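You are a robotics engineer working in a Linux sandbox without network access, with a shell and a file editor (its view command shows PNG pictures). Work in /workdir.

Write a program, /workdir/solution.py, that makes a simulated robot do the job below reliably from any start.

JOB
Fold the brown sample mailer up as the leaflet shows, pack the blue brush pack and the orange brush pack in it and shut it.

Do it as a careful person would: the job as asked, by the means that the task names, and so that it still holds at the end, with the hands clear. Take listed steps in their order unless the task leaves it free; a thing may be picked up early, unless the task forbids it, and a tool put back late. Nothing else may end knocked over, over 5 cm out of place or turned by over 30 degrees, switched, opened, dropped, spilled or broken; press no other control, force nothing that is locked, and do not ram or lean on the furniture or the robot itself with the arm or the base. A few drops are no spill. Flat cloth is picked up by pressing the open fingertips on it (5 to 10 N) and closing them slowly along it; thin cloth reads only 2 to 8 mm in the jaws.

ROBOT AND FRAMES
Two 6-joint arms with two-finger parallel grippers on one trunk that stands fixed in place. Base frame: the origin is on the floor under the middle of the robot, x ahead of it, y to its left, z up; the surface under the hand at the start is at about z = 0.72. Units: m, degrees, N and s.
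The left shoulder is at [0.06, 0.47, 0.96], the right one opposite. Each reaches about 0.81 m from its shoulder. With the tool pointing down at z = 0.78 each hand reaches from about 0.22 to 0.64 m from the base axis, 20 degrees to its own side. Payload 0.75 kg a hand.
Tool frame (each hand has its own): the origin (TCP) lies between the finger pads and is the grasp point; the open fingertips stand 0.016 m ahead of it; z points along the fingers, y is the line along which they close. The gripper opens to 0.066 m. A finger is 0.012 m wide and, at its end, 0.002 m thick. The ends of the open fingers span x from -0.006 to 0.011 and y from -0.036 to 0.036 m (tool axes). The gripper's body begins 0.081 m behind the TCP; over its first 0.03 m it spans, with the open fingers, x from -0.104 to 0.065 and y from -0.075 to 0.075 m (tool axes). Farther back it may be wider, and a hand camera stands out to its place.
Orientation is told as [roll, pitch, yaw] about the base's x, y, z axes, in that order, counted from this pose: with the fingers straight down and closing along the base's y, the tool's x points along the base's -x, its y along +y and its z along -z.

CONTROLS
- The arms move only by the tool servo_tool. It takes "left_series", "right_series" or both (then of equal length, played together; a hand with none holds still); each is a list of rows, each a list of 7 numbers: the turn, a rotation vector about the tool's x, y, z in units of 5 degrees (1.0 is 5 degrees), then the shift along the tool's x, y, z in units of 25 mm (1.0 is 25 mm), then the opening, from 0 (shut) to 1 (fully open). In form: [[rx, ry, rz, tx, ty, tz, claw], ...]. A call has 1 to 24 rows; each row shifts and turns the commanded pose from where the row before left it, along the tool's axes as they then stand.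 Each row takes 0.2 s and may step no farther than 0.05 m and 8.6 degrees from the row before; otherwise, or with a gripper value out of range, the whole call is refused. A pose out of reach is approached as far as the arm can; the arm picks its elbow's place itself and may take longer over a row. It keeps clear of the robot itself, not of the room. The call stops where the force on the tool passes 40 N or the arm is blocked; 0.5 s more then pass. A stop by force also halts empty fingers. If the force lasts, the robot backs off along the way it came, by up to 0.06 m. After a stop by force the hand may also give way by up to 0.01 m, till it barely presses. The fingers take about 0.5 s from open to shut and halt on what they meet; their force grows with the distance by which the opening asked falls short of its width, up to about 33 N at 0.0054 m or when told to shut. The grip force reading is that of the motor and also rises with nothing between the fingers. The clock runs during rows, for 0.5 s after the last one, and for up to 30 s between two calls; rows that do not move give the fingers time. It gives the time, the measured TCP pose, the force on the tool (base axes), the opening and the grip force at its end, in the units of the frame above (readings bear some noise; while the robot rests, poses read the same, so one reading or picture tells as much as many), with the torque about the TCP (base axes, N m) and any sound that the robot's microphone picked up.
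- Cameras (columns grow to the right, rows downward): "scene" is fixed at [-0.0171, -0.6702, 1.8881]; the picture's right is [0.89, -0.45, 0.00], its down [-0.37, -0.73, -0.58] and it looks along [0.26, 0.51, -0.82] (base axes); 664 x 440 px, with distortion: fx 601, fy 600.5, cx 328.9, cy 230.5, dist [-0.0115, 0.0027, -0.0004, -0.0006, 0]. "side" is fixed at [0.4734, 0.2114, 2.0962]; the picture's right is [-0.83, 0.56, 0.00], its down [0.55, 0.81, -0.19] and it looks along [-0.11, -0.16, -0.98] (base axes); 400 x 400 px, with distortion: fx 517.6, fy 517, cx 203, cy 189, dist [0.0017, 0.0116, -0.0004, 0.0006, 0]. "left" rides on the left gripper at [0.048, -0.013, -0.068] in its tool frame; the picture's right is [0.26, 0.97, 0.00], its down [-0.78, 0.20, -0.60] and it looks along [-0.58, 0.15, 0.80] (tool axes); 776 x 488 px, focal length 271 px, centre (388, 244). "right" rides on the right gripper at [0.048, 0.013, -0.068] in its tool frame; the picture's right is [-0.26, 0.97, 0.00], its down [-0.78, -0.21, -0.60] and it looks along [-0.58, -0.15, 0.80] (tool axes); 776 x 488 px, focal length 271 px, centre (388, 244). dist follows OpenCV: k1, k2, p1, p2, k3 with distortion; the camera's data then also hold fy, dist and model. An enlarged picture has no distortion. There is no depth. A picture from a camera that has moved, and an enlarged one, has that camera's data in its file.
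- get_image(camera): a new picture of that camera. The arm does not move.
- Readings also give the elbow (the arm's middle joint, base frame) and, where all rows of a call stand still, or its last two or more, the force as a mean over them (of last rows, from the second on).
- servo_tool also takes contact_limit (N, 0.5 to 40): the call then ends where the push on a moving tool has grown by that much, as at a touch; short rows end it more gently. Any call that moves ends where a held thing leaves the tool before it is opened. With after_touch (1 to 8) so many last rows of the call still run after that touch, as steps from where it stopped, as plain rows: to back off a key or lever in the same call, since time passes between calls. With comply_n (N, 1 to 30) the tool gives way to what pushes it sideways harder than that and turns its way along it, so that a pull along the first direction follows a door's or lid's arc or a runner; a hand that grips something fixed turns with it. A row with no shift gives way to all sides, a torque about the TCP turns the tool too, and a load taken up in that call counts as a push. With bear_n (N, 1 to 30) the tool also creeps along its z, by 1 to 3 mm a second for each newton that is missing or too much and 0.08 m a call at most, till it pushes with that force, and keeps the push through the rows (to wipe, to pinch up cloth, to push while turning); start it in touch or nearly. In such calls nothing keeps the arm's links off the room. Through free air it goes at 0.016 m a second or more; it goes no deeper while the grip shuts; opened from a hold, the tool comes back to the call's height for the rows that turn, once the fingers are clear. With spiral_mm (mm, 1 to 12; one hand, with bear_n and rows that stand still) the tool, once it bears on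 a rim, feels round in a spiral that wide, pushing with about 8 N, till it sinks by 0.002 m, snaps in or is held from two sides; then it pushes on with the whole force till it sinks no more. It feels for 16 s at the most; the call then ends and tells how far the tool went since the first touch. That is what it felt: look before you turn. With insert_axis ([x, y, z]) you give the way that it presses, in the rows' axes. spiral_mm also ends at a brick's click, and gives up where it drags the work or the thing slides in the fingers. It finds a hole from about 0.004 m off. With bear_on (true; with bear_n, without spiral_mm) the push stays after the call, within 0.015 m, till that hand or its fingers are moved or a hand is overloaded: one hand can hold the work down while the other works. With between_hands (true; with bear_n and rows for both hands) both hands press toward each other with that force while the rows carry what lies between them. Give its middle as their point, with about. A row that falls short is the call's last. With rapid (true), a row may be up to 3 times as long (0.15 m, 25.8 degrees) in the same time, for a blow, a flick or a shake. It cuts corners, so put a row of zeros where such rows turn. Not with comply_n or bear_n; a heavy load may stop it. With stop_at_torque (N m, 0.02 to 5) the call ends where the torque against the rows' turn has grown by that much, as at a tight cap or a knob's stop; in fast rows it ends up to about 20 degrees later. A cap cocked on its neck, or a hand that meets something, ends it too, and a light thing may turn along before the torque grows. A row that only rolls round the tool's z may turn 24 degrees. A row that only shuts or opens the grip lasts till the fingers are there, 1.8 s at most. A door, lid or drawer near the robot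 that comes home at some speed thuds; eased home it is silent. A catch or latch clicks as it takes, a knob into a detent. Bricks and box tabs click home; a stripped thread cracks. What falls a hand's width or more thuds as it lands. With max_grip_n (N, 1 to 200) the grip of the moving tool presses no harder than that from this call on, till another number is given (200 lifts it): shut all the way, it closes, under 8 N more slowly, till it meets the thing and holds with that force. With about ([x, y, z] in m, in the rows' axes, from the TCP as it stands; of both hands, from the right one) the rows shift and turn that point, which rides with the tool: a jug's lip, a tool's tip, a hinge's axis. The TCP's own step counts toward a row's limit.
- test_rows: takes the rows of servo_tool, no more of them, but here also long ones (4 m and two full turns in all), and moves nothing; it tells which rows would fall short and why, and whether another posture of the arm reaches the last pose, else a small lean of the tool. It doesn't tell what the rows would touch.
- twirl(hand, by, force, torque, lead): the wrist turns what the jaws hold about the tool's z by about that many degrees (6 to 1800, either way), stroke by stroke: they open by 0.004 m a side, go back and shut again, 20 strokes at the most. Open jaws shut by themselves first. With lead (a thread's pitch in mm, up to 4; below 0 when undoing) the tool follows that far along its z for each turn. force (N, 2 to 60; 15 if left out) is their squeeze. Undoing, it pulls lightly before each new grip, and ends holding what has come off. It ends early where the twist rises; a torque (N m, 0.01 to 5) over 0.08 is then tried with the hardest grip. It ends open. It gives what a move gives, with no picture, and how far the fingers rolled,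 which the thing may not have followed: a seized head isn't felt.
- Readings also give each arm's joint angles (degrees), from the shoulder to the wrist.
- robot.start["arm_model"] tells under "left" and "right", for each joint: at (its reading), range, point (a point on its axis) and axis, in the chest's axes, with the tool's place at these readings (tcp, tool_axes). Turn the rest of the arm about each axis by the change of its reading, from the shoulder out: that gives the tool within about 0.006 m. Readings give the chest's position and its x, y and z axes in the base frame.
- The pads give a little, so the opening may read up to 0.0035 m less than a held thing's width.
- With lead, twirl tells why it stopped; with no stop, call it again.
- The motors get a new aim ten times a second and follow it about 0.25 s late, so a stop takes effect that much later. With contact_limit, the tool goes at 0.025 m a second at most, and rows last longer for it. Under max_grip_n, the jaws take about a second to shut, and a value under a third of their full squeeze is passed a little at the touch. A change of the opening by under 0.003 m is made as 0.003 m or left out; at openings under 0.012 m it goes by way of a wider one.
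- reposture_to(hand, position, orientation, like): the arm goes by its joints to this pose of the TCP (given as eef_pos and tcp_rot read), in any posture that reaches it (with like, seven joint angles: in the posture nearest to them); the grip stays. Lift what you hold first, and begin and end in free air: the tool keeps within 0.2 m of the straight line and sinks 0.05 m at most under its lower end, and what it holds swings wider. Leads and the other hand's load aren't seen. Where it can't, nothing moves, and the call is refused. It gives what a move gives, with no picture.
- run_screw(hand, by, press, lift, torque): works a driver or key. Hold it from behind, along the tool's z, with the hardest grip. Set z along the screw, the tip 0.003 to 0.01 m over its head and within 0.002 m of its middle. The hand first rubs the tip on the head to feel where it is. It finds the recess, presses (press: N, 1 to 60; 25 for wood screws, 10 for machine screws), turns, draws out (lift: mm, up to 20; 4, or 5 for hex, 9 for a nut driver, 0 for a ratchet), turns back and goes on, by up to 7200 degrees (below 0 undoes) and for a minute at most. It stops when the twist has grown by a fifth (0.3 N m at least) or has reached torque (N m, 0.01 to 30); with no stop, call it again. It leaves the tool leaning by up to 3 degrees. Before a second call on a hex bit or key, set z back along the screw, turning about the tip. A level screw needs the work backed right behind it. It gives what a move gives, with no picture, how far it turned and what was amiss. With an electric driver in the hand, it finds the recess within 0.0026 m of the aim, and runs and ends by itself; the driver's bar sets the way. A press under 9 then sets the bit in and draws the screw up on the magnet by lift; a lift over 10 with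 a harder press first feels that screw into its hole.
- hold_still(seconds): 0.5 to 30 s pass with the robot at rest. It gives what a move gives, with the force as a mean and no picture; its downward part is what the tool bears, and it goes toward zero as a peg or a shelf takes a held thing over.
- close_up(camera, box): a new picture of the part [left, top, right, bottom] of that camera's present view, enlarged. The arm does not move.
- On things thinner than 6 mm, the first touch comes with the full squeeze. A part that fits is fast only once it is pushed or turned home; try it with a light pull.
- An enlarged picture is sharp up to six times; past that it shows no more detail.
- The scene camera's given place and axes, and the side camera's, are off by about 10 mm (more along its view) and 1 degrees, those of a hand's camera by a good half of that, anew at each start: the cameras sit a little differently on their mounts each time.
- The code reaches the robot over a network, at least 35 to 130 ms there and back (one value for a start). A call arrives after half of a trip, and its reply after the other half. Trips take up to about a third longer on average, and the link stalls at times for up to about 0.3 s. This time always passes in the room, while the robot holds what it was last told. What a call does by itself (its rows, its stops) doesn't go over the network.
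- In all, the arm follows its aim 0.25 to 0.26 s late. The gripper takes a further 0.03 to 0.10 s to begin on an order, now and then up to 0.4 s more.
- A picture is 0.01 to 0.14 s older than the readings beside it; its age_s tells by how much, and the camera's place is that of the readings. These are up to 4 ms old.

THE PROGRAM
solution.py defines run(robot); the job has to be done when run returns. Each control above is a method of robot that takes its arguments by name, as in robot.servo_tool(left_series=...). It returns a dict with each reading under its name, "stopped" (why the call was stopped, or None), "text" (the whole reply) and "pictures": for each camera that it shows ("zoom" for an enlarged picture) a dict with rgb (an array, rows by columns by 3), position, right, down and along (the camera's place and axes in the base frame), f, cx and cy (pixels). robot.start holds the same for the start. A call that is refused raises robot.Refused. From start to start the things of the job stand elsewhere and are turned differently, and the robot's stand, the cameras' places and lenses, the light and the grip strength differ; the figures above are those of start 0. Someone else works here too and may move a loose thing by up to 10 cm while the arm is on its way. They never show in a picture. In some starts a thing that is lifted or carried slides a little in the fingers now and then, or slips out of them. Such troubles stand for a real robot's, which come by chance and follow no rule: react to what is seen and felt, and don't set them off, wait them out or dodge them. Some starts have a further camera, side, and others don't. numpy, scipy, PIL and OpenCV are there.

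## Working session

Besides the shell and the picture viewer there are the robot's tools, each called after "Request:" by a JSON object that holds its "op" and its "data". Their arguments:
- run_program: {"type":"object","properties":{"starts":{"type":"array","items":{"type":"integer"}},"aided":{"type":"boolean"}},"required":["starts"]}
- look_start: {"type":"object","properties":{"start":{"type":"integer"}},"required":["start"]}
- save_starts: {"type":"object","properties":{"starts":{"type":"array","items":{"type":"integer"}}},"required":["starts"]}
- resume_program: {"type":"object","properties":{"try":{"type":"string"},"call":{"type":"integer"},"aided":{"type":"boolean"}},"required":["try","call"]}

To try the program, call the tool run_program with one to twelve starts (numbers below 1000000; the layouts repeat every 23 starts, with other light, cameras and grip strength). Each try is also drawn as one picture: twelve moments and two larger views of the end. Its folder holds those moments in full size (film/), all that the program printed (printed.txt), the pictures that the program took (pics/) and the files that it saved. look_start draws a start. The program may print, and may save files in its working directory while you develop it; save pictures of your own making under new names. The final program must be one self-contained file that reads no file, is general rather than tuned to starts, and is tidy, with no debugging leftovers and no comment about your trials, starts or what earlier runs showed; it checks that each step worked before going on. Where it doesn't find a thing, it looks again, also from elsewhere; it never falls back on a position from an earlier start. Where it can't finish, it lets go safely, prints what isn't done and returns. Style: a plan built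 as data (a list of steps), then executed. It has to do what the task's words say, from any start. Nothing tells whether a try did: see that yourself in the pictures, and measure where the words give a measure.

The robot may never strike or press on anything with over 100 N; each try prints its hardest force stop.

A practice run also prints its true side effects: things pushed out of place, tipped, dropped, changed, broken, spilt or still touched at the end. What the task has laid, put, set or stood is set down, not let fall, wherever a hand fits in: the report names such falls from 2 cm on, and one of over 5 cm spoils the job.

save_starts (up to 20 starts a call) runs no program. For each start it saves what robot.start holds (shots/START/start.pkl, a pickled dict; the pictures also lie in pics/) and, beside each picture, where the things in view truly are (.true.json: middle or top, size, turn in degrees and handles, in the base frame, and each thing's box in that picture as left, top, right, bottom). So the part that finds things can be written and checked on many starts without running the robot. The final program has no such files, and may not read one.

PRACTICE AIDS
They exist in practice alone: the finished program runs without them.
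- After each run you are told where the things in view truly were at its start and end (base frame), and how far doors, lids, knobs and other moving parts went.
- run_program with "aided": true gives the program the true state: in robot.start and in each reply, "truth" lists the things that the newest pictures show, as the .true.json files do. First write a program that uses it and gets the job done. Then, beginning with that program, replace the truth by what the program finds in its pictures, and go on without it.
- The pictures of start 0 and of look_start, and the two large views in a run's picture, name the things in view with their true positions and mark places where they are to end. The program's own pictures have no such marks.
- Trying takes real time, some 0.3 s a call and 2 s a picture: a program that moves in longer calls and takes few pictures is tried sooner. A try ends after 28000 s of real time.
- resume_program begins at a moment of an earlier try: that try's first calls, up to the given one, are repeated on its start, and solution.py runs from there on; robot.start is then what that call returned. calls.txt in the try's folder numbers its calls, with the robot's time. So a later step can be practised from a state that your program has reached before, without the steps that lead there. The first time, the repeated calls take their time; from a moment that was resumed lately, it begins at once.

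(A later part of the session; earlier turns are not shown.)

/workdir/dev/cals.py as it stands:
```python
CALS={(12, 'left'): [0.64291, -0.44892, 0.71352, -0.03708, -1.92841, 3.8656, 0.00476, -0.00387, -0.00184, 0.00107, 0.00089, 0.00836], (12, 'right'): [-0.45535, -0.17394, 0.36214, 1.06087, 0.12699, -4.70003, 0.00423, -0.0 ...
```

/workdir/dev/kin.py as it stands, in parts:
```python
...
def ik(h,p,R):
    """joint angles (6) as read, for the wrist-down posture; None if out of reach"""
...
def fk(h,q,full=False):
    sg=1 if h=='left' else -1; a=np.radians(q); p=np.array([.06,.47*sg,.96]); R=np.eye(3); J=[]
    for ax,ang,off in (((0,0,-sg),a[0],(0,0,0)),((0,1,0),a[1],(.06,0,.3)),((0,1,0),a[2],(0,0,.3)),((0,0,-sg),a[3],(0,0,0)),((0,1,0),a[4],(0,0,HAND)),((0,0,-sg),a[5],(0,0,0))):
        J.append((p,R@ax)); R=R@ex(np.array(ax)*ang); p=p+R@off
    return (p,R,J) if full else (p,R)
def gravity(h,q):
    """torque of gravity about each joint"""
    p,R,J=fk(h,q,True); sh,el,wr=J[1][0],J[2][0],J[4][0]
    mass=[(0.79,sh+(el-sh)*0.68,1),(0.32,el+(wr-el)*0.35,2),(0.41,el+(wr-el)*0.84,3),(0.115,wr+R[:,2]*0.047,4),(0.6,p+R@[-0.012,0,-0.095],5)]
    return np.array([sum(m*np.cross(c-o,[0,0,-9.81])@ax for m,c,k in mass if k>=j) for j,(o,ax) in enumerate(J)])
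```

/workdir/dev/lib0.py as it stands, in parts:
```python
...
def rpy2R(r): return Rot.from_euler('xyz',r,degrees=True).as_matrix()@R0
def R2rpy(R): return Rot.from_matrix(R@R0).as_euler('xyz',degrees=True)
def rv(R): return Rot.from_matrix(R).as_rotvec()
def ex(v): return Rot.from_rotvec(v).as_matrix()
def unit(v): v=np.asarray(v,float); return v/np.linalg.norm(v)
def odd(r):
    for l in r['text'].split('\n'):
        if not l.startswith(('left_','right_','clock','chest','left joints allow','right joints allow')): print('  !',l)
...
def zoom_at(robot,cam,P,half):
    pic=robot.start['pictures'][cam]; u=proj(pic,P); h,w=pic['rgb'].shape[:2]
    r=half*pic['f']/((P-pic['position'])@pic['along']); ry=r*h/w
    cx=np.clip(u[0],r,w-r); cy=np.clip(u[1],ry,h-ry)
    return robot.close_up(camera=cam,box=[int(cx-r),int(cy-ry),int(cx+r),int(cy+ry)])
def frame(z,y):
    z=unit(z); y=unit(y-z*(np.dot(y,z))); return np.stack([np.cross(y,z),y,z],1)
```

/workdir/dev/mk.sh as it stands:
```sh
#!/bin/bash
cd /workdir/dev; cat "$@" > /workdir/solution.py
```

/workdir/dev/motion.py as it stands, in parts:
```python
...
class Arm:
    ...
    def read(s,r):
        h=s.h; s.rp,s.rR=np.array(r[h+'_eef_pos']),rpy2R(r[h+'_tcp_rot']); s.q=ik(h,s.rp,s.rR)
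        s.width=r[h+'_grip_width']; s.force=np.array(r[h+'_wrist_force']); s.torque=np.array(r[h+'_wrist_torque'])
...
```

```bash
cd /workdir/dev; cat > t5.py <<'E'
exec(open('lib0.py').read()); exec(open('kin.py').read())
def jac(h,q):
    p,R,J=fk(h,q,True); return np.array([np.r_[np.cross(ax,p-o),ax] for o,ax in J]).T
L=pickle.load(open('../runs/017_start12/log.pkl','rb')); h='left'
o=np.array([l[4] for l in L]); q=np.array([l[5] for l in L]); g=np.array([gravity(h,x) for x in q])
tau=np.array([jac(h,l[5]).T@np.r_[l[6],l[7]] for l in L])
for i,l in enumerate(L):
    if l[1:3] in((0,35),(0,5)):
        p,R=l[8]; print(l[1:3],np.array(l[3]),((p+R@[.004,0,.016]-[*l[0],.72])*1000).round(1),l[6],(q[i]-o[i]).round(2),tau[i].round(2))
for j in range(6):
    A=np.stack([q[:,j]-o[:,j],g[:,j],np.ones(len(q))],1); x=np.linalg.lstsq(A,tau[:,j],rcond=None)[0]
    print('  ',j,x.round(3),'res %.3f of %.3f'%((A@x-tau[:,j]).std(),tau[:,j].std()),'mean tau %.2f'%tau[:,j].mean())
E
python3 t5.py
```

```text
(0, 35) [ 0.  0. 10.] [ 2.9 -0.3  9.2] [ 0.2 -0.4  1.6] [ 0.03  0.42  0.27 -0.06 -0.02 -0.1 ] [ 0.14 -0.56 -0.32 -0.04  0.13 -0.01]
(0, 35) [0.  0.  8.5] [ 2.4 -0.1  7.3] [-1.9  0.6  2. ] [ 0.16  0.52  0.33  0.4   0.16 -0.31] [-0.13 -0.22  0.64  0.07 -0.14  0.01]
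(0, 35) [0. 0. 7.] [ 2.2 -0.3  6.4] [-2.   0.1  1.4] [ 0.2   0.33  0.34  0.62 -0.11 -0.5 ] [ 0.06  0.02  0.76  0.02 -0.25  0.  ]
(0, 35) [0.  0.  5.5] [ 2.3 -0.   5.2] [-1.4  0.8  1.4] [ 0.13  0.25  0.34  0.58 -0.18 -0.53] [-0.26 -0.09  0.54  0.12 -0.13  0.04]
(0, 35) [0. 0. 4.] [ 2.1 -0.1  4. ] [-1.4  0.7  2. ] [ 0.16  0.17  0.39  0.65 -0.22 -0.57] [-0.22 -0.3   0.45  0.11 -0.09  0.05]
(0, 35) [0.  0.  2.5] [ 2.  -0.1  2.9] [-8.2  2.3 10.7] [ 0.09  0.1   0.48  0.32 -0.12 -0.32] [-0.48 -1.84  2.25  0.25 -0.19  0.01]
(0, 35) [0. 0. 1.] [2.1 0.  2.8] [-11.5   1.9  16.4] [ 0.12 -0.24  0.52  0.64 -0.39 -0.55] [-0.16 -3.12  2.83  0.18 -0.14 -0.04]
(0, 35) [2. 0. 1.] [ 2.3 -0.   2.6] [-15.1   0.5  22.2] [ 0.39 -0.34  0.78  0.57  0.1  -0.01] [ 0.46 -4.81  3.05  0.12  0.2   0.05]
(0, 35) [4. 0. 1.] [2.4 0.1 2.5] [-20.2   0.2  25.2] [ 0.39 -0.46  1.05  0.26  0.03  0.05] [ 0.82 -4.67  4.93  0.1  -0.41  0.02]
(0, 35) [0. 0. 1.] [ 1.9 -0.2  3.4] [ 1.3 -0.7 -1.4] [-0.16  1.6  -0.36  0.13 -0.34 -0.  ] [ 0.2   0.24 -0.37 -0.07 -0.01 -0.01]
(0, 35) [-4.  0.  1.] [-2.  -0.5  3. ] [ 2.8  0.6 -2.8] [-0.12  1.65 -0.45  0.22 -0.46 -0.21] [-0.32  0.56 -0.61  0.02  0.   -0.03]
(0, 35) [0. 0. 1.] [0.2 0.  2.8] [-14.6   1.5  22.6] [ 0.13 -0.41  0.78 -0.43 -0.16  0.55] [ 0.12 -4.93  2.92  0.15  0.29 -0.01]
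(0, 35) [0. 5. 1.] [ 0.  -0.1  3. ] [-4.4 -5.1 10.1] [ 0.86  0.08 -0.25 -0.52 -0.44  0.12] [ 2.02 -2.77  0.   -0.42  0.24  0.11]
(0, 35) [ 0. 10.  1.] [ 2.4 10.   4. ] [ 1.8 -0.7  0.1] [ 0.14  0.53 -0.31 -0.21 -0.16  0.25] [ 0.2  -0.32 -0.74 -0.08  0.16 -0.01]
(0, 35) [0. 0. 1.] [1.7 8.5 2.9] [-12.7  12.1  20.1] [-1.29 -0.25  0.87  0.31  0.54  0.25] [-3.95 -4.06  3.31  1.14  0.68 -0.13]
(0, 35) [  0. -10.   1.] [2.5 5.9 3. ] [-10.5  18.7  21.3] [-2.38 -0.32  0.94  0.57  0.6   0.11] [-6.45 -4.6   2.85  1.73  1.44 -0.17]
(0, 35) [0. 0. 1.] [2.8 3.6 2.8] [0.  3.5 6.7] [-0.15  0.96 -0.48  0.97 -0.23 -0.72] [-1.33 -2.24 -0.77  0.34  0.81  0.03]
(0, 35) [0. 0. 3.] [0.3 2.4 3.8] [ 2.2 -0.2 -3.2] [ 0.01  1.77 -0.27  0.28  0.1   0.01] [-0.    0.62 -0.52 -0.04  0.02 -0.  ]
(0, 35) [0. 0. 5.] [0.  2.1 5.5] [ 1.6 -0.7 -2. ] [ 0.    1.83 -0.21 -0.08  0.2   0.18] [ 0.18  0.28 -0.51 -0.06  0.07  0.03]
(0, 35) [0. 0. 7.] [0.2 2.  7.3] [ 1.2  0.7 -2.8] [-0.02  1.92 -0.18 -0.36  0.41  0.36] [-0.31  0.72 -0.07  0.06 -0.04 -0.01]
(0, 35) [0. 0. 9.] [0.4 2.  9.4] [ 2.2  0.7 -3.1] [-0.05  1.88 -0.21 -0.4   0.35  0.35] [-0.37  0.65 -0.42  0.07  0.05 -0.01]
(0, 35) [ 0.  0. 11.] [ 0.4  1.8 11.2] [ 1.8  0.4 -3.6] [ 0.04  1.94 -0.25 -0.18  0.38  0.31] [-0.22  0.89 -0.2   0.02 -0.06 -0.01]
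(0, 5) [ 0.  0. 10.] [ 2.6  0.8 10.8] [-0.7 -0.3  1. ] [-0.07  0.43 -0.07  0.24  0.21  0.01] [ 0.17 -0.26  0.11  0.04  0.18 -0.01]
(0, 5) [0.  0.  8.5] [2.7 0.9 9.8] [-0.3  0.4  0.9] [-0.08  0.34  0.1   0.24  0.14 -0.01] [-0.16 -0.25  0.03 -0.09  0.15 -0.02]
(0, 5) [0. 0. 7.] [1.4 0.8 7.7] [-1.5  1.   1.9] [-0.06  0.39  0.23  0.24  0.35  0.01] [-0.42 -0.48  0.27 -0.15  0.35 -0.01]
(0, 5) [0.  0.  5.5] [1.2 0.9 6.2] [-1.4  1.1  0.4] [-0.08  0.4   0.3   0.25  0.47 -0.11] [-0.43  0.19  0.56 -0.18  0.34 -0.04]
(0, 5) [0. 0. 4.] [2.3 1.3 4.3] [0.3 0.7 1.2] [-0.04  0.46  0.43 -0.07  0.11  0.27] [-0.34 -0.54 -0.31 -0.09  0.    0.01]
(0, 5) [0.  0.  2.5] [3.1 1.4 4.3] [-0.7  0.5  1.5] [-0.06  0.27  0.57 -0.07  0.08  0.25] [-0.23 -0.44  0.06 -0.03  0.22  0.01]
(0, 5) [0. 0. 1.] [2.3 1.3 1.9] [-4.8  0.6  2.7] [-0.04  0.43  0.54 -0.07  0.33  0.26] [-0.19 -0.1   1.46 -0.02  1.    0.02]
(0, 5) [ 0.   0.  -0.5] [2.6 1.3 1.9] [-7.1  0.1  5.1] [-0.04  0.27  0.47 -0.06  0.56  0.26] [ 0.12 -0.7   1.87  0.08  1.43  0.  ]
(0, 5) [ 0.  0. -2.] [2.8 1.3 1.8] [-8.6  1.1  8. ] [-0.05  0.06  0.54 -0.05  0.6   0.15] [-0.31 -1.68  1.88 -0.07  1.71  0.  ]
(0, 5) [ 0.   0.  -3.5] [2.9 1.3 1.5] [-11.1   1.   10.7] [-0.05 -0.09  0.53 -0.05  0.76  0.14] [-0.2  -2.35  2.34 -0.02  2.2   0.  ]
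(0, 5) [ 0.  0. -5.] [3.  1.3 1.4] [-14.1   0.9  14.6] [-0.05 -0.27  0.53 -0.05  0.94  0.14] [-0.15 -3.36  2.82  0.03  2.87  0.06]
(0, 5) [ 2.  0. -5.] [3.  1.4 1.3] [-14.3   0.2  14.9] [ 0.01 -0.25  0.47 -0.06  1.04  0.22] [ 0.25 -3.55  2.73  0.07  2.84 -0.01]
(0, 5) [ 4.  0. -5.] [3.1 1.4 1.3] [-16.2   0.7  15.5] [ 0.07 -0.39  0.78 -0.07  1.08  0.31] [ 0.1  -3.37  3.42 -0.    3.27 -0.05]
(0, 5) [ 0.  0. -5.] [2.8 1.3 1.5] [ 0.  -0.2  5.8] [-0.05  1.51 -0.09 -0.06  0.44  0.15] [ 0.09 -2.47 -1.08  0.03  0.14 -0.  ]
(0, 5) [-4.  0. -5.] [2.6 1.3 1.7] [4.5 0.1 1.6] [-0.21  1.69 -0.54  0.1   0.08 -0.04] [-0.19 -1.68 -2.16 -0.04 -0.86  0.04]
(0, 5) [ 0.  0. -5.] [2.7 1.4 1.6] [-8.5  1.6 10.3] [-0.06 -0.43  0.84 -0.06  0.05 -0.02] [-0.54 -2.79  1.31 -0.11  1.63  0.  ]
(0, 5) [ 0.  5. -5.] [2.7 1.2 1.6] [-3.6 -2.5 10. ] [ 0.71  0.09  0.21 -0.07  0.27  0.64] [ 1.19 -3.77 -0.72  0.38  0.63  0.05]
(0, 5) [ 0. 10. -5.] [2.6 1.2 1.6] [ 0.4 -5.7  7.9] [ 1.26  0.51 -0.27  0.01  0.43  0.91] [ 2.6  -3.66 -1.9   0.81 -0.1   0.03]
(0, 5) [ 0.  0. -5.] [2.7 1.5 1.5] [-11.2   1.2  13.6] [-0.27 -0.36  0.71 -0.03  0.2  -0.09] [-0.25 -3.69  1.71 -0.12  2.15 -0.04]
(0, 5) [  0. -10.  -5.] [2.7 1.5 1.6] [-9.8  7.3 11.9] [-1.36 -0.43  0.83 -0.51  0.26 -0.52] [-3.1  -3.13  1.66 -0.97  2.   -0.06]
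(0, 5) [ 0.  0. -5.] [2.7 1.3 1.5] [-1.9 -1.2 10.9] [ 0.01  0.87 -0.29  0.02  0.64 -0.25] [ 0.61 -4.36 -1.4   0.15  0.49 -0.01]
(0, 5) [ 0.  0. -3.] [1.9 1.3 1.6] [ 1.1 -0.2 -1.2] [ 0.01  1.79 -0.19  0.02  0.01 -0.24] [ 0.06  0.21 -0.29  0.04 -0.31  0.01]
(0, 5) [ 0.  0. -1.] [0.4 1.7 1.5] [ 1.8  0.9 -1.2] [-0.01  2.09 -0.32  0.02  0.34 -0.27] [-0.46  0.08 -0.54 -0.15 -0.41 -0.  ]
(0, 5) [0. 0. 1.] [0.1 1.7 1.6] [ 2.3 -0.1 -1.7] [-0.01  2.31 -0.26  0.01  0.06 -0.26] [ 0.    0.17 -0.68  0.01 -0.54 -0.01]
(0, 5) [0. 0. 3.] [-0.8  1.8  2.3] [ 3. -1. -2.] [-0.02  2.51 -0.34  0.    0.25 -0.16] [ 0.4   0.16 -0.9   0.11 -0.67 -0.01]
(0, 5) [0. 0. 5.] [-0.9  1.8  4.2] [ 3.6 -0.7 -1.8] [-0.02  2.46 -0.22 -0.    0.06 -0.15] [ 0.23 -0.04 -1.16  0.09 -0.77  0.01]
   0 [ 2.364  0.    -0.091] res 0.369 of 1.108 mean tau 0.04
   1 [ 1.216 -0.182 -1.181] res 1.386 of 1.814 mean tau -1.65
   2 [ 3.015 -0.477  0.622] res 0.714 of 1.488 mean tau 0.48
   3 [ 0.59  -0.415 -0.   ] res 0.310 of 0.379 mean tau 0.04
   4 [2.032 0.017 0.267] res 0.906 of 1.140 mean tau 0.72
   5 [0.048 0.953 0.003] res 0.047 of 0.051 mean tau 0.01
```

```bash
cd /workdir/dev; cat > motion.py <<'E'
SAG=np.array([0,0.2,0.13,0.3,0.3,0]); PLAY=np.array([0.19,0.45,0.1,0.22,0.27,0.22]); PLAY_LOAD=np.array([0,0.1,0.1,0,0,0])
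KP=np.array([2.7,4.8,4.5,1.5,2.8,0.5])
MOUNT={'left':(np.array([0.0475,-0.0126,-0.0687]),ex([-0.5440,-0.4179,1.2643])),'right':(np.array([0.0475,0.0126,-0.0674]),ex([-0.4483,-0.5819,1.7593]))}
class Short(Exception): pass
def load(h,q,F):
    p,R,J=fk(h,q,True); p=p+R[:,2]*0.016
    return np.array([np.cross(ax,p-o)@F for o,ax in J])
class Arm:
    def __init__(s,h): s.h=h; s.cal=np.zeros(12); s.side=np.zeros(6); s.offset=np.array([0,0.15,-0.1,0,0,0]); s.tau=np.zeros(6)
    def read(s,r):
        h=s.h; s.rp,s.rR=np.array(r[h+'_eef_pos']),rpy2R(r[h+'_tcp_rot']); s.q=ik(h,s.rp,s.rR)
        s.width=r[h+'_grip_width']; s.force=np.array(r[h+'_wrist_force']); s.torque=np.array(r[h+'_wrist_torque']); s.grip=r[h+'_gripper_force']
    @property
    def pose(s): return fk(s.h,s.q+s.cal[:6])
    def camera(s):
        p,R=s.pose; return R@ex(s.cal[6:9])@MOUNT[s.h][1],p+R@(MOUNT[s.h][0]+s.cal[9:12])
    def joints(s,p,R):
        q=ik(s.h,p,R)
        if q is None: raise Short('out of reach')
        return q-s.cal[:6]
    def order(s,q,side,tau=0):
        g=gravity(s.h,q); return q-SAG*g-s.offset+(PLAY+PLAY_LOAD*abs(g))*side+tau/KP
class Rig:
    def __init__(s,robot):
        s.r=robot; s.arm={h:Arm(h) for h in ('left','right')}; s.T={}; s.n=0; s.take(robot.start)
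        for a in s.arm.values(): a.claw=min(1,a.width/0.066); a.goal=a.pose; a.qg=a.q.copy(); a.cmd=(a.rp,a.rR)
    def take(s,r):
        s.last=r
        for a in s.arm.values(): a.read(r)
        s.upd(r); odd(r)
    def sync(s,h,p,R):
        a=s.arm[h]; q=a.joints(p,R); pc,Rc=fk(h,a.order(q,0))
        s.take(s.r.reposture_to(hand=h,position=pc.tolist(),orientation=R2rpy(Rc).tolist(),like=[*q[:2],0,*q[2:]]))
        a.cmd=(pc,Rc); a.goal=(p,R); a.qg=q; a.side=np.zeros(6)
    def send(s,orders,rest=2,**kw):
        """orders: hand -> list of (joint order, claw)"""
        ser={}
        for h,lst in orders.items():
            a=s.arm[h]; p,R=a.cmd; ser[h]=[]
            for q,c in lst:
                p1,R1=fk(h,q); ser[h].append([*np.degrees(rv(R.T@R1))/5,*R.T@(p1-p)/0.025,c]); p,R=p1,R1
            a.cmd=(p,R); a.claw=c; a.qc=q
        n=max(map(len,ser.values()))+rest
        for v in ser.values(): v+=[[0]*6+[v[-1][6]]]*(n-len(v))
        for i in range(0,n,24):
            s.take(s.r.servo_tool(**{h+'_series':np.array(v[i:i+24],float).tolist() for h,v in ser.items()},**kw))
            if s.last['stopped'] or 'out of reach' in s.last['text']: raise Short(s.last['stopped'])
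    def move(s,step=0.02,ang=5,joint=False,free=False,kw={},**paths):
        orders={}
        for h,wps in paths.items():
            a=s.arm[h]; p,R=a.goal; c=a.claw; qs=[]; cs=[]; q=a.qg
            for w in wps:
                p1=p if w[0] is None else np.array(w[0],float); R1=R if w[1] is None else w[1]; c1=c if len(w)<3 or w[2] is None else w[2]
                d=rv(R.T@R1); q1=a.joints(p1,R1)
                n=int(max(1,np.ceil(np.linalg.norm(p1-p)/step),np.ceil(np.degrees(np.linalg.norm(d))/ang),np.ceil(abs(q1-q).max()/ang) if joint else 1))
                for u in np.arange(1,n+1)/n:
                    qs.append(q+(q1-q)*u if joint else a.joints(p+(p1-p)*u,R@ex(d*u))); cs.append(c+(c1-c)*u)
                p,R,c,q=p1,R1,c1,q1
            a.goal=(p,R); at=a.q.copy(); a.qg=q; orders[h]=[]
            for q,c in zip(qs,cs):
                a.side=np.clip(a.side+(q-at)/0.1,-1,1); at=q; orders[h].append((a.order(q,a.side),c))
        s.send(orders,**kw)
        if free:
            for h in paths: a=s.arm[h]; a.offset+=0.3*np.clip(a.q-a.qg,-0.4,0.4)*(abs(a.side)>0.99)
    def settle(s,*hands,tol=0.001,tries=4):
        for _ in range(tries):
            todo={h:[(None,None)] for h in hands if np.linalg.norm(s.arm[h].pose[0]-s.arm[h].goal[0])>tol}
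            if not todo: break
            s.move(free=True,**todo)
            if s.verbose: print('    settle',[(h,s.miss(h)) for h in todo])
    def press(s,tries=5,**forces):
        """lean on what the fingertips meet, with about this force (base axes)"""
        for _ in range(tries):
            orders={}; was={h:s.arm[h].pose[0] for h in forces}
            for h,F in forces.items():
                a=s.arm[h]; tau=load(h,a.q,np.array(F,float)); a.side=np.clip(tau/0.4,-1,1); orders[h]=[(a.order(a.q,a.side,tau),a.claw)]
            s.send(orders)
            for h in list(forces):
                a=s.arm[h]; a.goal=a.pose; a.qg=a.q.copy()
                if s.verbose: print('    press',s.st(h))
                if (a.pose[0]-was[h])@unit(forces[h])<0.0006: del forces[h]
            if not forces: break
    def claw(s,h,c,**kw): a=s.arm[h]; s.send({h:[(a.qc,c)]},**kw)
    verbose=False
    def miss(s,h): a=s.arm[h]; return ((a.pose[0]-a.goal[0])@s.M*1000).round(1)
    # ---- development aids
    def upd(s,r):
        for t in r.get('truth') or []: s.T[t['name'].replace('brown sample mailer','').strip()]=t
    def mframe(s):
        m=s.T['']; s.M=ex([0,0,np.radians(m['yaw']+90)]); s.c=np.array(m['centre'][:2]+[0.72])
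    def W(s,x,y,z): return s.c+s.M@np.array([x,y,z])/1000
    def O(s,z,y): return s.M@frame(np.array(z,float),np.array(y,float))
    def tip(s,P,R,claw,side=0): return (s.W(*P)-R@np.array([0.004,side*claw*0.033,0.016]),R,claw)
    def tipnow(s,h,side=0):
        a=s.arm[h]; p,R=a.pose; return ((p+R@np.array([0.004,side*a.width/2,0.016])-s.c)@s.M*1000).round(1)
    def st(s,h,side=0): a=s.arm[h]; return '%s tip %s F %s w %.1f g %.0f'%(h[0],s.tipnow(h,side),(a.force@s.M).round(0),a.width*1000,a.grip)
    def angles(s):
        m=s.T['']
        return ' '.join('%s=%.0f'%(''.join(w[0] for w in k.split()) if ' ' in k else k,t['now']) for k,t in sorted(s.T.items()) if 'now' in t and abs(t['now'])>0.5)+' | m %s %.0f t%d'%(((np.array(m['centre'])-s.c)@s.M*1000).round().astype(int),(m['yaw']+90-np.degrees(rv(s.M)[2])+180)%360-180,m['tilt'])
    def shot(s,tag,cam='scene',half=0.2,at=(0,0,40)):
        if cam in('scene','side'):
            s.r.start['pictures']=s.r.start.get('pictures') or {}
            if cam not in s.r.start['pictures']: s.r.start['pictures'][cam]=s.r.get_image(camera=cam)['pictures'][cam]
            r=zoom_at(s.r,cam,s.W(*at),half)
        else: r=s.r.get_image(camera=cam)
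        s.upd(r); pic=r['pictures'].get('zoom') or r['pictures'][cam]; s.n+=1
        Image.fromarray(pic['rgb']).save('v%02d_%s.jpg'%(s.n,tag),quality=88)
        print(s.n,tag,'|',s.angles()); return pic
def tilt(az,t):
    az,t=np.radians([az,t]); return np.array([np.cos(az)*np.sin(t),np.sin(az)*np.sin(t),-np.cos(t)])
E
cat > e9.py <<'E'
def run(robot):
    b=Rig(robot); b.mframe(); b.verbose=True
    for h in b.arm: b.arm[h].cal=np.array(CALS[12,h])
    Rh=b.O(tilt(-100,35),(1,0,0)); Rl=b.O(tilt(0,10),(1,0,0)); L='right'; H='left'
    Y=-40; hp=(25,30)
    b.sync(H,*b.tip((*hp,150),Rh,0)[:2]); b.sync(L,*b.tip((-120,Y,150),Rl,1,-1)[:2])
    mv=lambda w,**k:b.move(**{L:w},**k)
    b.move(free=True,**{H:[b.tip((*hp,9),Rh,0)],L:[b.tip((-120,Y,4),Rl,1,-1)]}); b.settle('left','right')
    b.press(**{H:(0,0,-12),L:(0,0,-2)}); print(b.angles())
    b.claw(L,0,max_grip_n=5); print(b.st(L,-1),b.angles())
    b.shot('in',L)
    for k in range(5):
        mv([(b.arm[L].goal[0]+[0,0,.008],None)],step=0.004); print(b.st(L,-1),b.angles())
    b.shot('up',L)
    b.claw(L,1,max_grip_n=200); b.shot('off',L)
    arc=lambda a,r:(-51.5-r*np.cos(np.radians(a)),Y,r*np.sin(np.radians(a)))
    mv([b.tip(arc(25,75),Rl,1,-1),b.tip(arc(3,75),Rl,1,-1),b.tip(arc(5,50),Rl,1,-1)],step=0.01); b.shot('under',L)
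    for top in (60,90,120):
        mv([b.tip(arc(a,50),Rl,1,-1) for a in range(10,top+1,10)],step=0.01); print(top,b.st(L,-1),b.angles())
        mv([b.tip(arc(a,50),Rl,1,-1) for a in range(top,9,-10)],step=0.01); print('back',b.angles())
    robot.hold_still(seconds=30); b.shot('rel',half=0.2)
E
./mk.sh lib0.py kin.py cals.py motion.py e9.py
```

```text
(no output)
```

Request:
{"op": "run_program", "data": {"starts": [12], "aided": true}}

```text
start 12: the program ran to its end; ended at 83 s after 29 calls; force stops 0; side effects: mailer is still touched; mailer front is still touched; picture: runs/018_start12/film.png
truly, at the start (base frame, m): brown sample mailer middle [0.359, 0.101, 0.721], turned -59.0 degrees; blue brush pack middle [0.473, -0.228, 0.733], turned -70.0 degrees; brown sample mailer inside top [0.362, 0.103, 0.723], turned -59.0 degrees; orange brush pack middle [0.398, -0.256, 0.733], turned -70.0 degrees; black sample tray middle [0.435, -0.242, 0.724], turned -160.0 degrees; brown sample mailer front wall middle [0.288, 0.058, 0.721], turned to 0.0 degrees (shut 90.0, open 0.0); brown sample mailer left outer wall middle [0.295, 0.208, 0.721], turned to -0.0 degrees (shut 90.0, open 0.0); brown sample mailer back wall middle [0.43, 0.143, 0.721], turned to -0.0 degrees (shut 90.0, open 0.0); brown sample mailer left front ear middle [0.231, 0.155, 0.721], turned to -0.0 degrees (shut 90.0, open 0.0); brown sample mailer left back ear middle [0.371, 0.239, 0.721], turned to 0.0 degrees (shut 90.0, open 0.0); brown sample mailer left wall top middle [0.277, 0.238, 0.721], turned to -0.0 degrees (shut 90.0, open 0.0); brown sample mailer right outer wall middle [0.423, -0.007, 0.721], turned to -0.0 degrees (shut 90.0, open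 0.0); brown sample mailer right front ear middle [0.347, -0.038, 0.721], turned to -0.0 degrees (shut 90.0, open 0.0); brown sample mailer left inner wall middle [0.259, 0.267, 0.721], turned to -0.0 degrees (shut 90.0, open 0.0); brown sample mailer right back ear middle [0.487, 0.046, 0.721], turned to 0.0 degrees (shut 90.0, open 0.0); brown sample mailer right inner wall middle [0.459, -0.066, 0.721], turned to -0.0 degrees (shut 90.0, open 0.0)
truly, at the end (base frame, m): brown sample mailer middle [0.364, 0.105, 0.721], turned -56.0 degrees; blue brush pack middle [0.473, -0.228, 0.733], turned -70.0 degrees; brown sample mailer inside top [0.368, 0.108, 0.723], turned -56.0 degrees; orange brush pack middle [0.398, -0.256, 0.733], turned -70.0 degrees; brown sample mailer front wall middle [0.296, 0.059, 0.721], turned to -0.0 degrees (shut 90.0, open 0.0); brown sample mailer back wall middle [0.433, 0.152, 0.722], turned to 0.0 degrees (shut 90.0, open 0.0); brown sample mailer right front ear middle [0.36, -0.033, 0.722], turned to 0.0 degrees (shut 90.0, open 0.0); brown sample mailer left outer wall middle [0.294, 0.209, 0.722], turned to 0.2 degrees (shut 90.0, open 0.0); brown sample mailer left back ear middle [0.368, 0.244, 0.722], turned to 0.0 degrees (shut 90.0, open 0.0); brown sample mailer right outer wall middle [0.434, 0.002, 0.722], turned to 0.3 degrees (shut 90.0, open 0.0); brown sample mailer left wall top middle [0.274, 0.238, 0.722], turned to -0.0 degrees (shut 90.0, open 0.0); brown sample mailer left front ear middle [0.233, 0.153, 0.721], turned to 0.0 degrees (shut 90.0, open 0.0); brown sample mailer right wall top middle [0.454, -0.027, 0.722], turned to -0.0 degrees (shut 90.0, open 0.0); brown sample mailer lid middle [0.5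, 0.198, 0.722], turned to -0.0 degrees (shut 90.0, open 0.0); brown sample mailer left lid wing middle [0.441, 0.285, 0.722], turned to 0.0 degrees (shut 90.0, open 0.0); brown sample mailer left inner wall middle [0.255, 0.266, 0.722], turned to -0.0 degrees (shut 90.0, open 0.0)
truly, parts that move: brown sample mailer front wall turns from 90 (shut) to 0 (open) degrees: 0 at the start, 0 to 1.3 on the way, -0 at the end; brown sample mailer left outer wall turns from 90 (shut) to 0 (open) degrees: -0 at the start, -0 to 0.3 on the way, 0.2 at the end; brown sample mailer back wall turns from 90 (shut) to 0 (open) degrees: -0 at the start, -0 to 0.1 on the way, 0 at the end; brown sample mailer left front ear turns from 90 (shut) to 0 (open) degrees: -0 at the start, -0 to -0 on the way, 0 at the end; brown sample mailer left back ear turns from 90 (shut) to 0 (open) degrees: 0 at the start, 0 to 0 on the way, 0 at the end; brown sample mailer left wall top turns from 90 (shut) to 0 (open) degrees: -0 at the start, -0 to -0 on the way, -0 at the end; brown sample mailer right outer wall turns from 90 (shut) to 0 (open) degrees: -0 at the start, -0 to 0.3 on the way, 0.3 at the end; brown sample mailer right front ear turns from 90 (shut) to 0 (open) degrees: -0 at the start, -0 to -0 on the way, 0 at the end
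    settle [('left', array([-0.9,  0.1, -0.7])), ('right', array([1.5, 0.5, 1.3]))]
    settle [('left', array([-1.6, -0.1, -0.5])), ('right', array([ 0.4, -0.6,  0.5]))]
    settle [('left', array([-0.6,  0.4, -0.3]))]
    press l tip [24.3 33.   6. ] F [ 1. -5. 10.] w 0.0 g 26
    press r tip [-89.6 -42.2   7.8] F [1. 1. 2.] w 66.0 g 0
    press l tip [24.2 33.3  5.8] F [ 1. -5. 13.] w 0.0 g 26
    press r tip [-90.5 -42.7   6.8] F [3. 3. 9.] w 65.8 g 0
    press r tip [-90.6 -42.8   6.7] F [ 4.  3. 12.] w 65.8 g 0
 | m [0 0 1] 0 t0
r tip [-120.1  -42.6    1.1] F [-9. -3. 15.] w 43.5 g 4  | m [-1  1  1] 0 t0
1 in |  | m [-1  1  1] 0 t0
r tip [-99.3 -44.9  13.8] F [ 1.  1. -3.] w 19.2 g 0 fw=1 | m [1 0 1] 1 t0
r tip [-91.1 -42.3  22.6] F [ 3.  1. -2.] w 0.0 g 16 fw=1 | m [1 0 1] 1 t0
r tip [-91.1 -42.7  30.1] F [ 2.  2. -2.] w 0.0 g 15 fw=1 | m [1 0 1] 1 t0
r tip [-89.4 -42.2  39.6] F [ 1. -0. -3.] w 0.0 g 16 fw=1 | m [1 0 1] 1 t0
r tip [-89.9 -43.   47.2] F [ 1.  1. -3.] w 0.0 g 16 fw=1 | m [1 0 1] 1 t0
2 up | fw=1 | m [1 0 1] 1 t0
3 off | fw=1 | m [1 0 1] 1 t0
4 under |  | m [3 1 1] 1 t0
60 r tip [-76.8 -39.3  43.5] F [-4. -2.  0.] w 65.8 g 0  | m [7 0 1] 3 t0
back  | m [7 0 1] 3 t0
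90 r tip [-50.7 -41.6  50.2] F [-6. -3.  0.] w 65.8 g 0  | m [7 0 1] 3 t0
back  | m [7 0 1] 3 t0
120 r tip [-26.1 -40.9  44. ] F [-8. -3.  1.] w 65.8 g 0  | m [7 0 1] 3 t0
back  | m [7 0 1] 3 t0
5 rel |  | m [6 1 1] 3 t0
```

```bash
cd /workdir/dev; cat > e9.py <<'E'
def run(robot):
    b=Rig(robot); b.mframe(); b.verbose=True
    for h in b.arm: b.arm[h].cal=np.array(CALS[12,h])
    Rh=b.O(tilt(-100,35),(1,0,0)); Rl=b.O(tilt(0,10),(1,0,0)); L='right'; H='left'
    Y=-40; hp=(25,30)
    b.sync(H,*b.tip((*hp,150),Rh,0)[:2]); b.sync(L,*b.tip((-120,Y,150),Rl,1,-1)[:2])
    mv=lambda w,**k:b.move(**{L:w},**k)
    b.move(free=True,**{H:[b.tip((*hp,9),Rh,0)],L:[b.tip((-118,Y,6),Rl,1,-1)]}); b.settle('left','right')
    b.press(**{H:(0,0,-12)}); print(b.angles())
    mv([b.tip((-118,Y,0.5),Rl,1,-1)],step=0.002); print(b.st(L,-1),b.angles())
    for k in range(2): b.claw(L,0,max_grip_n=5); print(b.st(L,-1),b.angles())
    b.shot('in',L)
    for k in range(8):
        mv([(b.arm[L].goal[0]+[0,0,.005],None)],step=0.002); print(b.st(L,-1),b.angles())
    b.shot('up',L)
    b.claw(L,1,max_grip_n=200); b.shot('off',L)
    if b.T['front wall']['now']<5: return
    arc=lambda a,r:(-51.5-r*np.cos(np.radians(a)),Y,r*np.sin(np.radians(a)))
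    mv([b.tip(arc(25,75),Rl,1,-1),b.tip(arc(3,75),Rl,1,-1),b.tip(arc(5,50),Rl,1,-1)],step=0.01); b.shot('under',L)
    for top in (60,90,120):
        mv([b.tip(arc(a,50),Rl,1,-1) for a in range(10,top+1,10)],step=0.01); print(top,b.st(L,-1),b.angles())
        mv([b.tip(arc(a,50),Rl,1,-1) for a in range(top,9,-10)],step=0.01); print('back',b.angles())
    robot.hold_still(seconds=30); b.shot('rel',half=0.2)
E
./mk.sh lib0.py kin.py cals.py motion.py e9.py
```

```text
(no output)
```

Request:
{"op": "run_program", "data": {"starts": [12], "aided": true}}

```text
start 12: the program ran to its end; ended at 37 s after 22 calls; force stops 0; side effects: mailer is still touched; picture: runs/019_start12/film.png
truly, at the start (base frame, m): brown sample mailer middle [0.359, 0.101, 0.721], turned -59.0 degrees; blue brush pack middle [0.473, -0.228, 0.733], turned -70.0 degrees; brown sample mailer inside top [0.362, 0.103, 0.723], turned -59.0 degrees; orange brush pack middle [0.398, -0.256, 0.733], turned -70.0 degrees; black sample tray middle [0.435, -0.242, 0.724], turned -160.0 degrees; brown sample mailer front wall middle [0.288, 0.058, 0.721], turned to 0.0 degrees (shut 90.0, open 0.0); brown sample mailer left outer wall middle [0.295, 0.208, 0.721], turned to -0.0 degrees (shut 90.0, open 0.0); brown sample mailer back wall middle [0.43, 0.143, 0.721], turned to -0.0 degrees (shut 90.0, open 0.0); brown sample mailer left front ear middle [0.231, 0.155, 0.721], turned to -0.0 degrees (shut 90.0, open 0.0); brown sample mailer left back ear middle [0.371, 0.239, 0.721], turned to 0.0 degrees (shut 90.0, open 0.0); brown sample mailer left wall top middle [0.277, 0.238, 0.721], turned to -0.0 degrees (shut 90.0, open 0.0); brown sample mailer right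 outer wall middle [0.423, -0.007, 0.721], turned to -0.0 degrees (shut 90.0, open 0.0); brown sample mailer right front ear middle [0.347, -0.038, 0.721], turned to -0.0 degrees (shut 90.0, open 0.0); brown sample mailer left inner wall middle [0.259, 0.267, 0.721], turned to -0.0 degrees (shut 90.0, open 0.0); brown sample mailer right back ear middle [0.487, 0.046, 0.721], turned to 0.0 degrees (shut 90.0, open 0.0); brown sample mailer right inner wall middle [0.459, -0.066, 0.721], turned to -0.0 degrees (shut 90.0, open 0.0)
truly, at the end (base frame, m): brown sample mailer middle [0.361, 0.104, 0.721], turned -58.0 degrees; blue brush pack middle [0.473, -0.228, 0.733], turned -70.0 degrees; brown sample mailer inside top [0.364, 0.106, 0.723], turned -58.0 degrees; orange brush pack middle [0.398, -0.256, 0.733], turned -70.0 degrees; brown sample mailer back wall middle [0.431, 0.148, 0.722], turned to 0.1 degrees (shut 90.0, open 0.0); brown sample mailer front wall middle [0.291, 0.06, 0.722], turned to 0.0 degrees (shut 90.0, open 0.0); brown sample mailer right front ear middle [0.352, -0.035, 0.722], turned to -0.0 degrees (shut 90.0, open 0.0); brown sample mailer left outer wall middle [0.294, 0.21, 0.722], turned to 0.3 degrees (shut 90.0, open 0.0); brown sample mailer left back ear middle [0.37, 0.242, 0.722], turned to 0.0 degrees (shut 90.0, open 0.0); brown sample mailer left wall top middle [0.276, 0.239, 0.722], turned to -0.0 degrees (shut 90.0, open 0.0); brown sample mailer left front ear middle [0.232, 0.156, 0.721], turned to 0.0 degrees (shut 90.0, open 0.0); brown sample mailer right outer wall middle [0.428, -0.002, 0.722], turned to 0.2 degrees (shut 90.0, open 0.0); brown sample mailer lid middle [0.5, 0.191, 0.722], turned to -0.1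 degrees (shut 90.0, open 0.0); brown sample mailer left lid wing middle [0.444, 0.28, 0.722], turned to -0.0 degrees (shut 90.0, open 0.0); brown sample mailer right back ear middle [0.49, 0.052, 0.722], turned to 0.0 degrees (shut 90.0, open 0.0); brown sample mailer left inner wall middle [0.258, 0.268, 0.722], turned to -0.0 degrees (shut 90.0, open 0.0)
truly, parts that move: brown sample mailer front wall turns from 90 (shut) to 0 (open) degrees: 0 at the start, 0 to 7.9 on the way, 0 at the end; brown sample mailer left outer wall turns from 90 (shut) to 0 (open) degrees: -0 at the start, -0 to 0.4 on the way, 0.3 at the end; brown sample mailer back wall turns from 90 (shut) to 0 (open) degrees: -0 at the start, -0 to 0.1 on the way, 0.1 at the end; brown sample mailer left front ear turns from 90 (shut) to 0 (open) degrees: -0 at the start, -0 to -0 on the way, 0 at the end; brown sample mailer left back ear turns from 90 (shut) to 0 (open) degrees: 0 at the start, 0 to 0 on the way, 0 at the end; brown sample mailer left wall top turns from 90 (shut) to 0 (open) degrees: -0 at the start, -0 to -0 on the way, -0 at the end; brown sample mailer right outer wall turns from 90 (shut) to 0 (open) degrees: -0 at the start, -0 to 0.2 on the way, 0.2 at the end; brown sample mailer right front ear turns from 90 (shut) to 0 (open) degrees: -0 at the start, -0 to -0 on the way, -0 at the end
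    settle [('left', array([-1.7, -0.6,  0.1])), ('right', array([1.6, 0.5, 1.1]))]
    settle [('left', array([ 0.1, -0.3,  0.2])), ('right', array([-0.1, -0.3,  0.7]))]
    press l tip [24.8 32.3  5.6] F [ 1. -5.  9.] w 0.0 g 26
    press l tip [24.8 32.7  5.5] F [ 0. -5. 15.] w 0.0 g 26
 | m [-1  1  1] 0 t0
r tip [-119.3  -40.     1.3] F [-5. -3.  8.] w 66.0 g 0  | m [-1  1  1] 0 t0
r tip [-114.5  -39.6    1.3] F [-9. -5. 11.] w 50.8 g 4  | m [1 1 1] 0 t0
r tip [-114.5  -39.6    1.3] F [-9. -5. 12.] w 50.8 g 4  | m [1 1 1] 0 t0
1 in |  | m [1 1 1] 0 t0
r tip [-111.4  -41.1    3. ] F [-6. -2. -2.] w 40.8 g 3 fw=2 | m [3 1 1] 1 t0
r tip [-111.2  -41.     5.7] F [-4. -1. -3.] w 40.5 g 3 fw=4 | m [3 1 1] 1 t0
r tip [-109.8  -41.5   10.1] F [-7. -2. -4.] w 37.5 g 3 fw=8 | m [3 2 1] 1 t0
r tip [-97.3 -42.3  23.4] F [ 1.  1. -1.] w 21.3 g 0  | m [3 2 1] 1 t0
r tip [-84.  -39.2  33.1] F [ 3.  1. -3.] w 0.0 g 25  | m [3 2 1] 1 t0
r tip [-85.6 -39.5  36. ] F [ 3.  1. -2.] w 0.0 g 25  | m [3 2 1] 1 t0
r tip [-85.5 -39.4  42. ] F [ 4.  3. -2.] w 0.0 g 26  | m [3 2 1] 1 t0
r tip [-87.  -40.7  44.4] F [-0.  0. -2.] w 0.0 g 26  | m [3 2 1] 1 t0
2 up |  | m [3 2 1] 1 t0
3 off |  | m [3 2 1] 1 t0
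```

```bash
cd /workdir/dev; sed -i 's/b.press(\*\*{H:(0,0,-12)})/b.press(**{H:(0,0,-20)})/; s/max_grip_n=5/max_grip_n=11/; s/Y=-40; hp=(25,30)/Y=-40; hp=(30,0)/; s/Rh=b.O(tilt(-100,35),(1,0,0))/Rh=b.O(tilt(-110,45),(1,0,0))/' e9.py; ./mk.sh lib0.py kin.py cals.py motion.py e9.py
```

```text
(no output)
```

Request:
{"op": "run_program", "data": {"starts": [12], "aided": true}}

```text
start 12: the program crashed; ended at 29 s after 16 calls; force stops 1, the hardest at 40 N; side effects: none; picture: runs/020_start12/film.png
truly, at the start (base frame, m): brown sample mailer middle [0.359, 0.101, 0.721], turned -59.0 degrees; blue brush pack middle [0.473, -0.228, 0.733], turned -70.0 degrees; brown sample mailer inside top [0.362, 0.103, 0.723], turned -59.0 degrees; orange brush pack middle [0.398, -0.256, 0.733], turned -70.0 degrees; black sample tray middle [0.435, -0.242, 0.724], turned -160.0 degrees; brown sample mailer front wall middle [0.288, 0.058, 0.721], turned to 0.0 degrees (shut 90.0, open 0.0); brown sample mailer left outer wall middle [0.295, 0.208, 0.721], turned to -0.0 degrees (shut 90.0, open 0.0); brown sample mailer back wall middle [0.43, 0.143, 0.721], turned to -0.0 degrees (shut 90.0, open 0.0); brown sample mailer left front ear middle [0.231, 0.155, 0.721], turned to -0.0 degrees (shut 90.0, open 0.0); brown sample mailer left back ear middle [0.371, 0.239, 0.721], turned to 0.0 degrees (shut 90.0, open 0.0); brown sample mailer left wall top middle [0.277, 0.238, 0.721], turned to -0.0 degrees (shut 90.0, open 0.0); brown sample mailer right outer wall middle [0.423, -0.007, 0.721], turned to -0.0 degrees (shut 90.0, open 0.0); brown sample mailer right front ear middle [0.347, -0.038, 0.721], turned to -0.0 degrees (shut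 90.0, open 0.0); brown sample mailer left inner wall middle [0.259, 0.267, 0.721], turned to -0.0 degrees (shut 90.0, open 0.0); brown sample mailer right back ear middle [0.487, 0.046, 0.721], turned to 0.0 degrees (shut 90.0, open 0.0); brown sample mailer right inner wall middle [0.459, -0.066, 0.721], turned to -0.0 degrees (shut 90.0, open 0.0)
truly, at the end (base frame, m): brown sample mailer middle [0.365, 0.105, 0.722], turned -58.0 degrees; blue brush pack middle [0.473, -0.228, 0.733], turned -70.0 degrees; brown sample mailer inside top [0.368, 0.107, 0.723], turned -58.0 degrees; orange brush pack middle [0.398, -0.256, 0.733], turned -70.0 degrees; brown sample mailer front wall middle [0.295, 0.06, 0.722], turned to 0.7 degrees (shut 90.0, open 0.0); brown sample mailer back wall middle [0.435, 0.149, 0.721], turned to 0.0 degrees (shut 90.0, open 0.0); brown sample mailer right front ear middle [0.356, -0.034, 0.722], turned to 0.1 degrees (shut 90.0, open 0.0); brown sample mailer left back ear middle [0.374, 0.243, 0.722], turned to 0.0 degrees (shut 90.0, open 0.0); brown sample mailer left outer wall middle [0.298, 0.21, 0.722], turned to 0.3 degrees (shut 90.0, open 0.0); brown sample mailer right back ear middle [0.494, 0.053, 0.722], turned to 0.2 degrees (shut 90.0, open 0.0); brown sample mailer lid middle [0.504, 0.192, 0.722], turned to 0.0 degrees (shut 90.0, open 0.0); brown sample mailer right outer wall middle [0.431, -0.001, 0.722], turned to 0.1 degrees (shut 90.0, open 0.0); brown sample mailer left front ear middle [0.236, 0.156, 0.722], turned to 0.0 degrees (shut 90.0, open 0.0); brown sample mailer left wall top middle [0.279, 0.24, 0.722], turned to 0.0 degrees (shut 90.0, open 0.0); brown sample mailer right wall top middle [0.45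, -0.031, 0.722], turned to -0.1 degrees (shut 90.0, open 0.0); brown sample mailer left lid wing middle [0.448, 0.281, 0.722], turned to -0.0 degrees (shut 90.0, open 0.0)
truly, parts that move: brown sample mailer front wall turns from 90 (shut) to 0 (open) degrees: 0 at the start, 0 to 4.4 on the way, 0.7 at the end; brown sample mailer left outer wall turns from 90 (shut) to 0 (open) degrees: -0 at the start, -0 to 0.9 on the way, 0.3 at the end; brown sample mailer back wall turns from 90 (shut) to 0 (open) degrees: -0 at the start, -0 to 0.2 on the way, 0 at the end; brown sample mailer left front ear turns from 90 (shut) to 0 (open) degrees: -0 at the start, -0 to -0 on the way, 0 at the end; brown sample mailer left back ear turns from 90 (shut) to 0 (open) degrees: 0 at the start, 0 to 0 on the way, 0 at the end; brown sample mailer left wall top turns from 90 (shut) to 0 (open) degrees: -0 at the start, -0 to -0 on the way, 0 at the end; brown sample mailer right outer wall turns from 90 (shut) to 0 (open) degrees: -0 at the start, -0 to 0.1 on the way, 0.1 at the end; brown sample mailer right front ear turns from 90 (shut) to 0 (open) degrees: -0 at the start, -0 to 0.1 on the way, 0.1 at the end
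    settle [('left', array([ 0.2, -0.1, -0. ])), ('right', array([0.8, 0.3, 1.6]))]
    settle [('right', array([0.7, 0.6, 0.6]))]
    settle [('right', array([ 0.1, -0.7, -0.7]))]
    press l tip [29.4  1.6  6.1] F [ 0. -2. 20.] w 0.0 g 26
    press l tip [29.2  1.9  6. ] F [ 1. -1. 26.] w 0.0 g 26
 | m [0 0 1] 0 t0
r tip [-118.6  -39.9    1.4] F [-1. -1.  6.] w 66.0 g 0  | m [0 0 1] 0 t0
r tip [-113.8  -37.7    1.2] F [-18.  -8.  19.] w 36.0 g 9  | m [0 0 1] 0 t0
r tip [-113.6  -37.7    1.2] F [-18.  -8.  19.] w 35.0 g 9  | m [0 0 1] 0 t0
1 in |  | m [0 0 1] 0 t0
r tip [-111.9  -38.1    1.9] F [-11.  -2.  -3.] w 29.0 g 6 fw=1 low=1 | m [3 1 1] 0 t0
r tip [-108.6  -38.9    2.9] F [-13.  -2.  -3.] w 21.5 g 7 fw=1 low=1 | m [5 1 1] 1 t0
r tip [-107.2  -39.5    5.9] F [-13.  -4.  -3.] w 14.5 g 8 fw=4 low=1 | m [6 1 1] 1 t0
  ! stops so far: 1, the hardest at 40 N
  ! stopped in row 3 (left hand): the force on the tool passed its limit at 40 N (the readings are from after the stop); the commanded pose is now the measured one
Traceback (most recent call last):
  File "solution.py", line 202, in run
    mv([(b.arm[L].goal[0]+[0,0,.005],None)],step=0.002); print(b.st(L,-1),b.angles())
    ~~^^^^^^^^^^^^^^^^^^^^^^^^^^^^^^^^^^^^^^^^^^^^^^^^^
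  File "solution.py", line 195, in <lambda>
    mv=lambda w,**k:b.move(**{L:w},**k)
                    ~~~~~~^^^^^^^^^^^^^
  File "solution.py", line 140, in move
    s.send(orders,**kw)
    ~~~~~~^^^^^^^^^^^^^
  File "solution.py", line 125, in send
    if s.last['stopped'] or 'out of reach' in s.last['text']: raise Short(s.last['stopped'])
                                                              ^^^^^^^^^^^^^^^^^^^^^^^^^^^^^^
<run_path>.Short: stopped in row 3 (left hand): the force on the tool passed its limit at 40 N (the readings are from after the stop); the commanded pose is now the measured one
```

```bash
cd /workdir/dev; cat > e12.py <<'E'
def run(robot):
    b=Rig(robot); b.mframe()
    for h in b.arm: b.arm[h].cal=np.array(CALS[12,h])
    L='left'; H='right'; Rh=b.O(tilt(45,35),(0,1,0)); Rl=b.O(tilt(-90,10),(0,1,0))
    X=25; hp=(25,-40)
    b.sync(H,*b.tip((*hp,150),Rh,0)[:2]); b.sync(L,*b.tip((X,229,150),Rl,1,1)[:2])
    mv=lambda w,**k:b.move(**{L:w},**k)
    b.move(free=True,**{H:[b.tip((*hp,9),Rh,0)],L:[b.tip((X,229,6),Rl,1,1)]}); b.settle('left','right')
    b.press(**{H:(0,0,-10)}); print(b.st(H),b.angles())
    mv([b.tip((X,229,1.2),Rl,1,1)],step=0.002); print(b.st(L,1),b.angles())
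    b.claw(L,0,max_grip_n=5); print(b.st(L,1),b.angles())
    for k in range(8):
        mv([(b.arm[L].goal[0]+[0,0,.006],None)],step=0.002); print(b.st(L,1),b.angles())
    b.shot('up',L)
    b.claw(L,1,max_grip_n=200); print(b.angles()); mv([b.tip((X,245,50),Rl,1,1)]);  b.shot('off',L)
    if b.T['left inner wall']['now']+b.T['left outer wall']['now']<5: return
    R2=b.O(tilt(-90,40),(0,1,0))
    mv([b.tip((X,245,5),R2,1,1)]);
    arc=lambda a,r:(X,93+r*np.cos(np.radians(a)),r*np.sin(np.radians(a)))
    for y in (215,200,185,170,155,145): mv([b.tip((X,y,5),R2,1,1)],step=0.01); print(b.st(L,1),b.angles())
    b.shot('under')
    for top in (30,60,90):
        mv([b.tip(arc(a,52),R2,1,1) for a in range(10,top+1,10)],step=0.01); print(top,b.st(L,1),b.angles()); b.shot('top')
        mv([b.tip(arc(a,52),R2,1,1) for a in range(top,9,-10)],step=0.01); print('back',b.st(L,1),b.angles())
    robot.hold_still(seconds=30); b.shot('rel',half=0.2)
E
./mk.sh lib0.py kin.py cals.py motion.py e12.py
```

```text
(no output)
```

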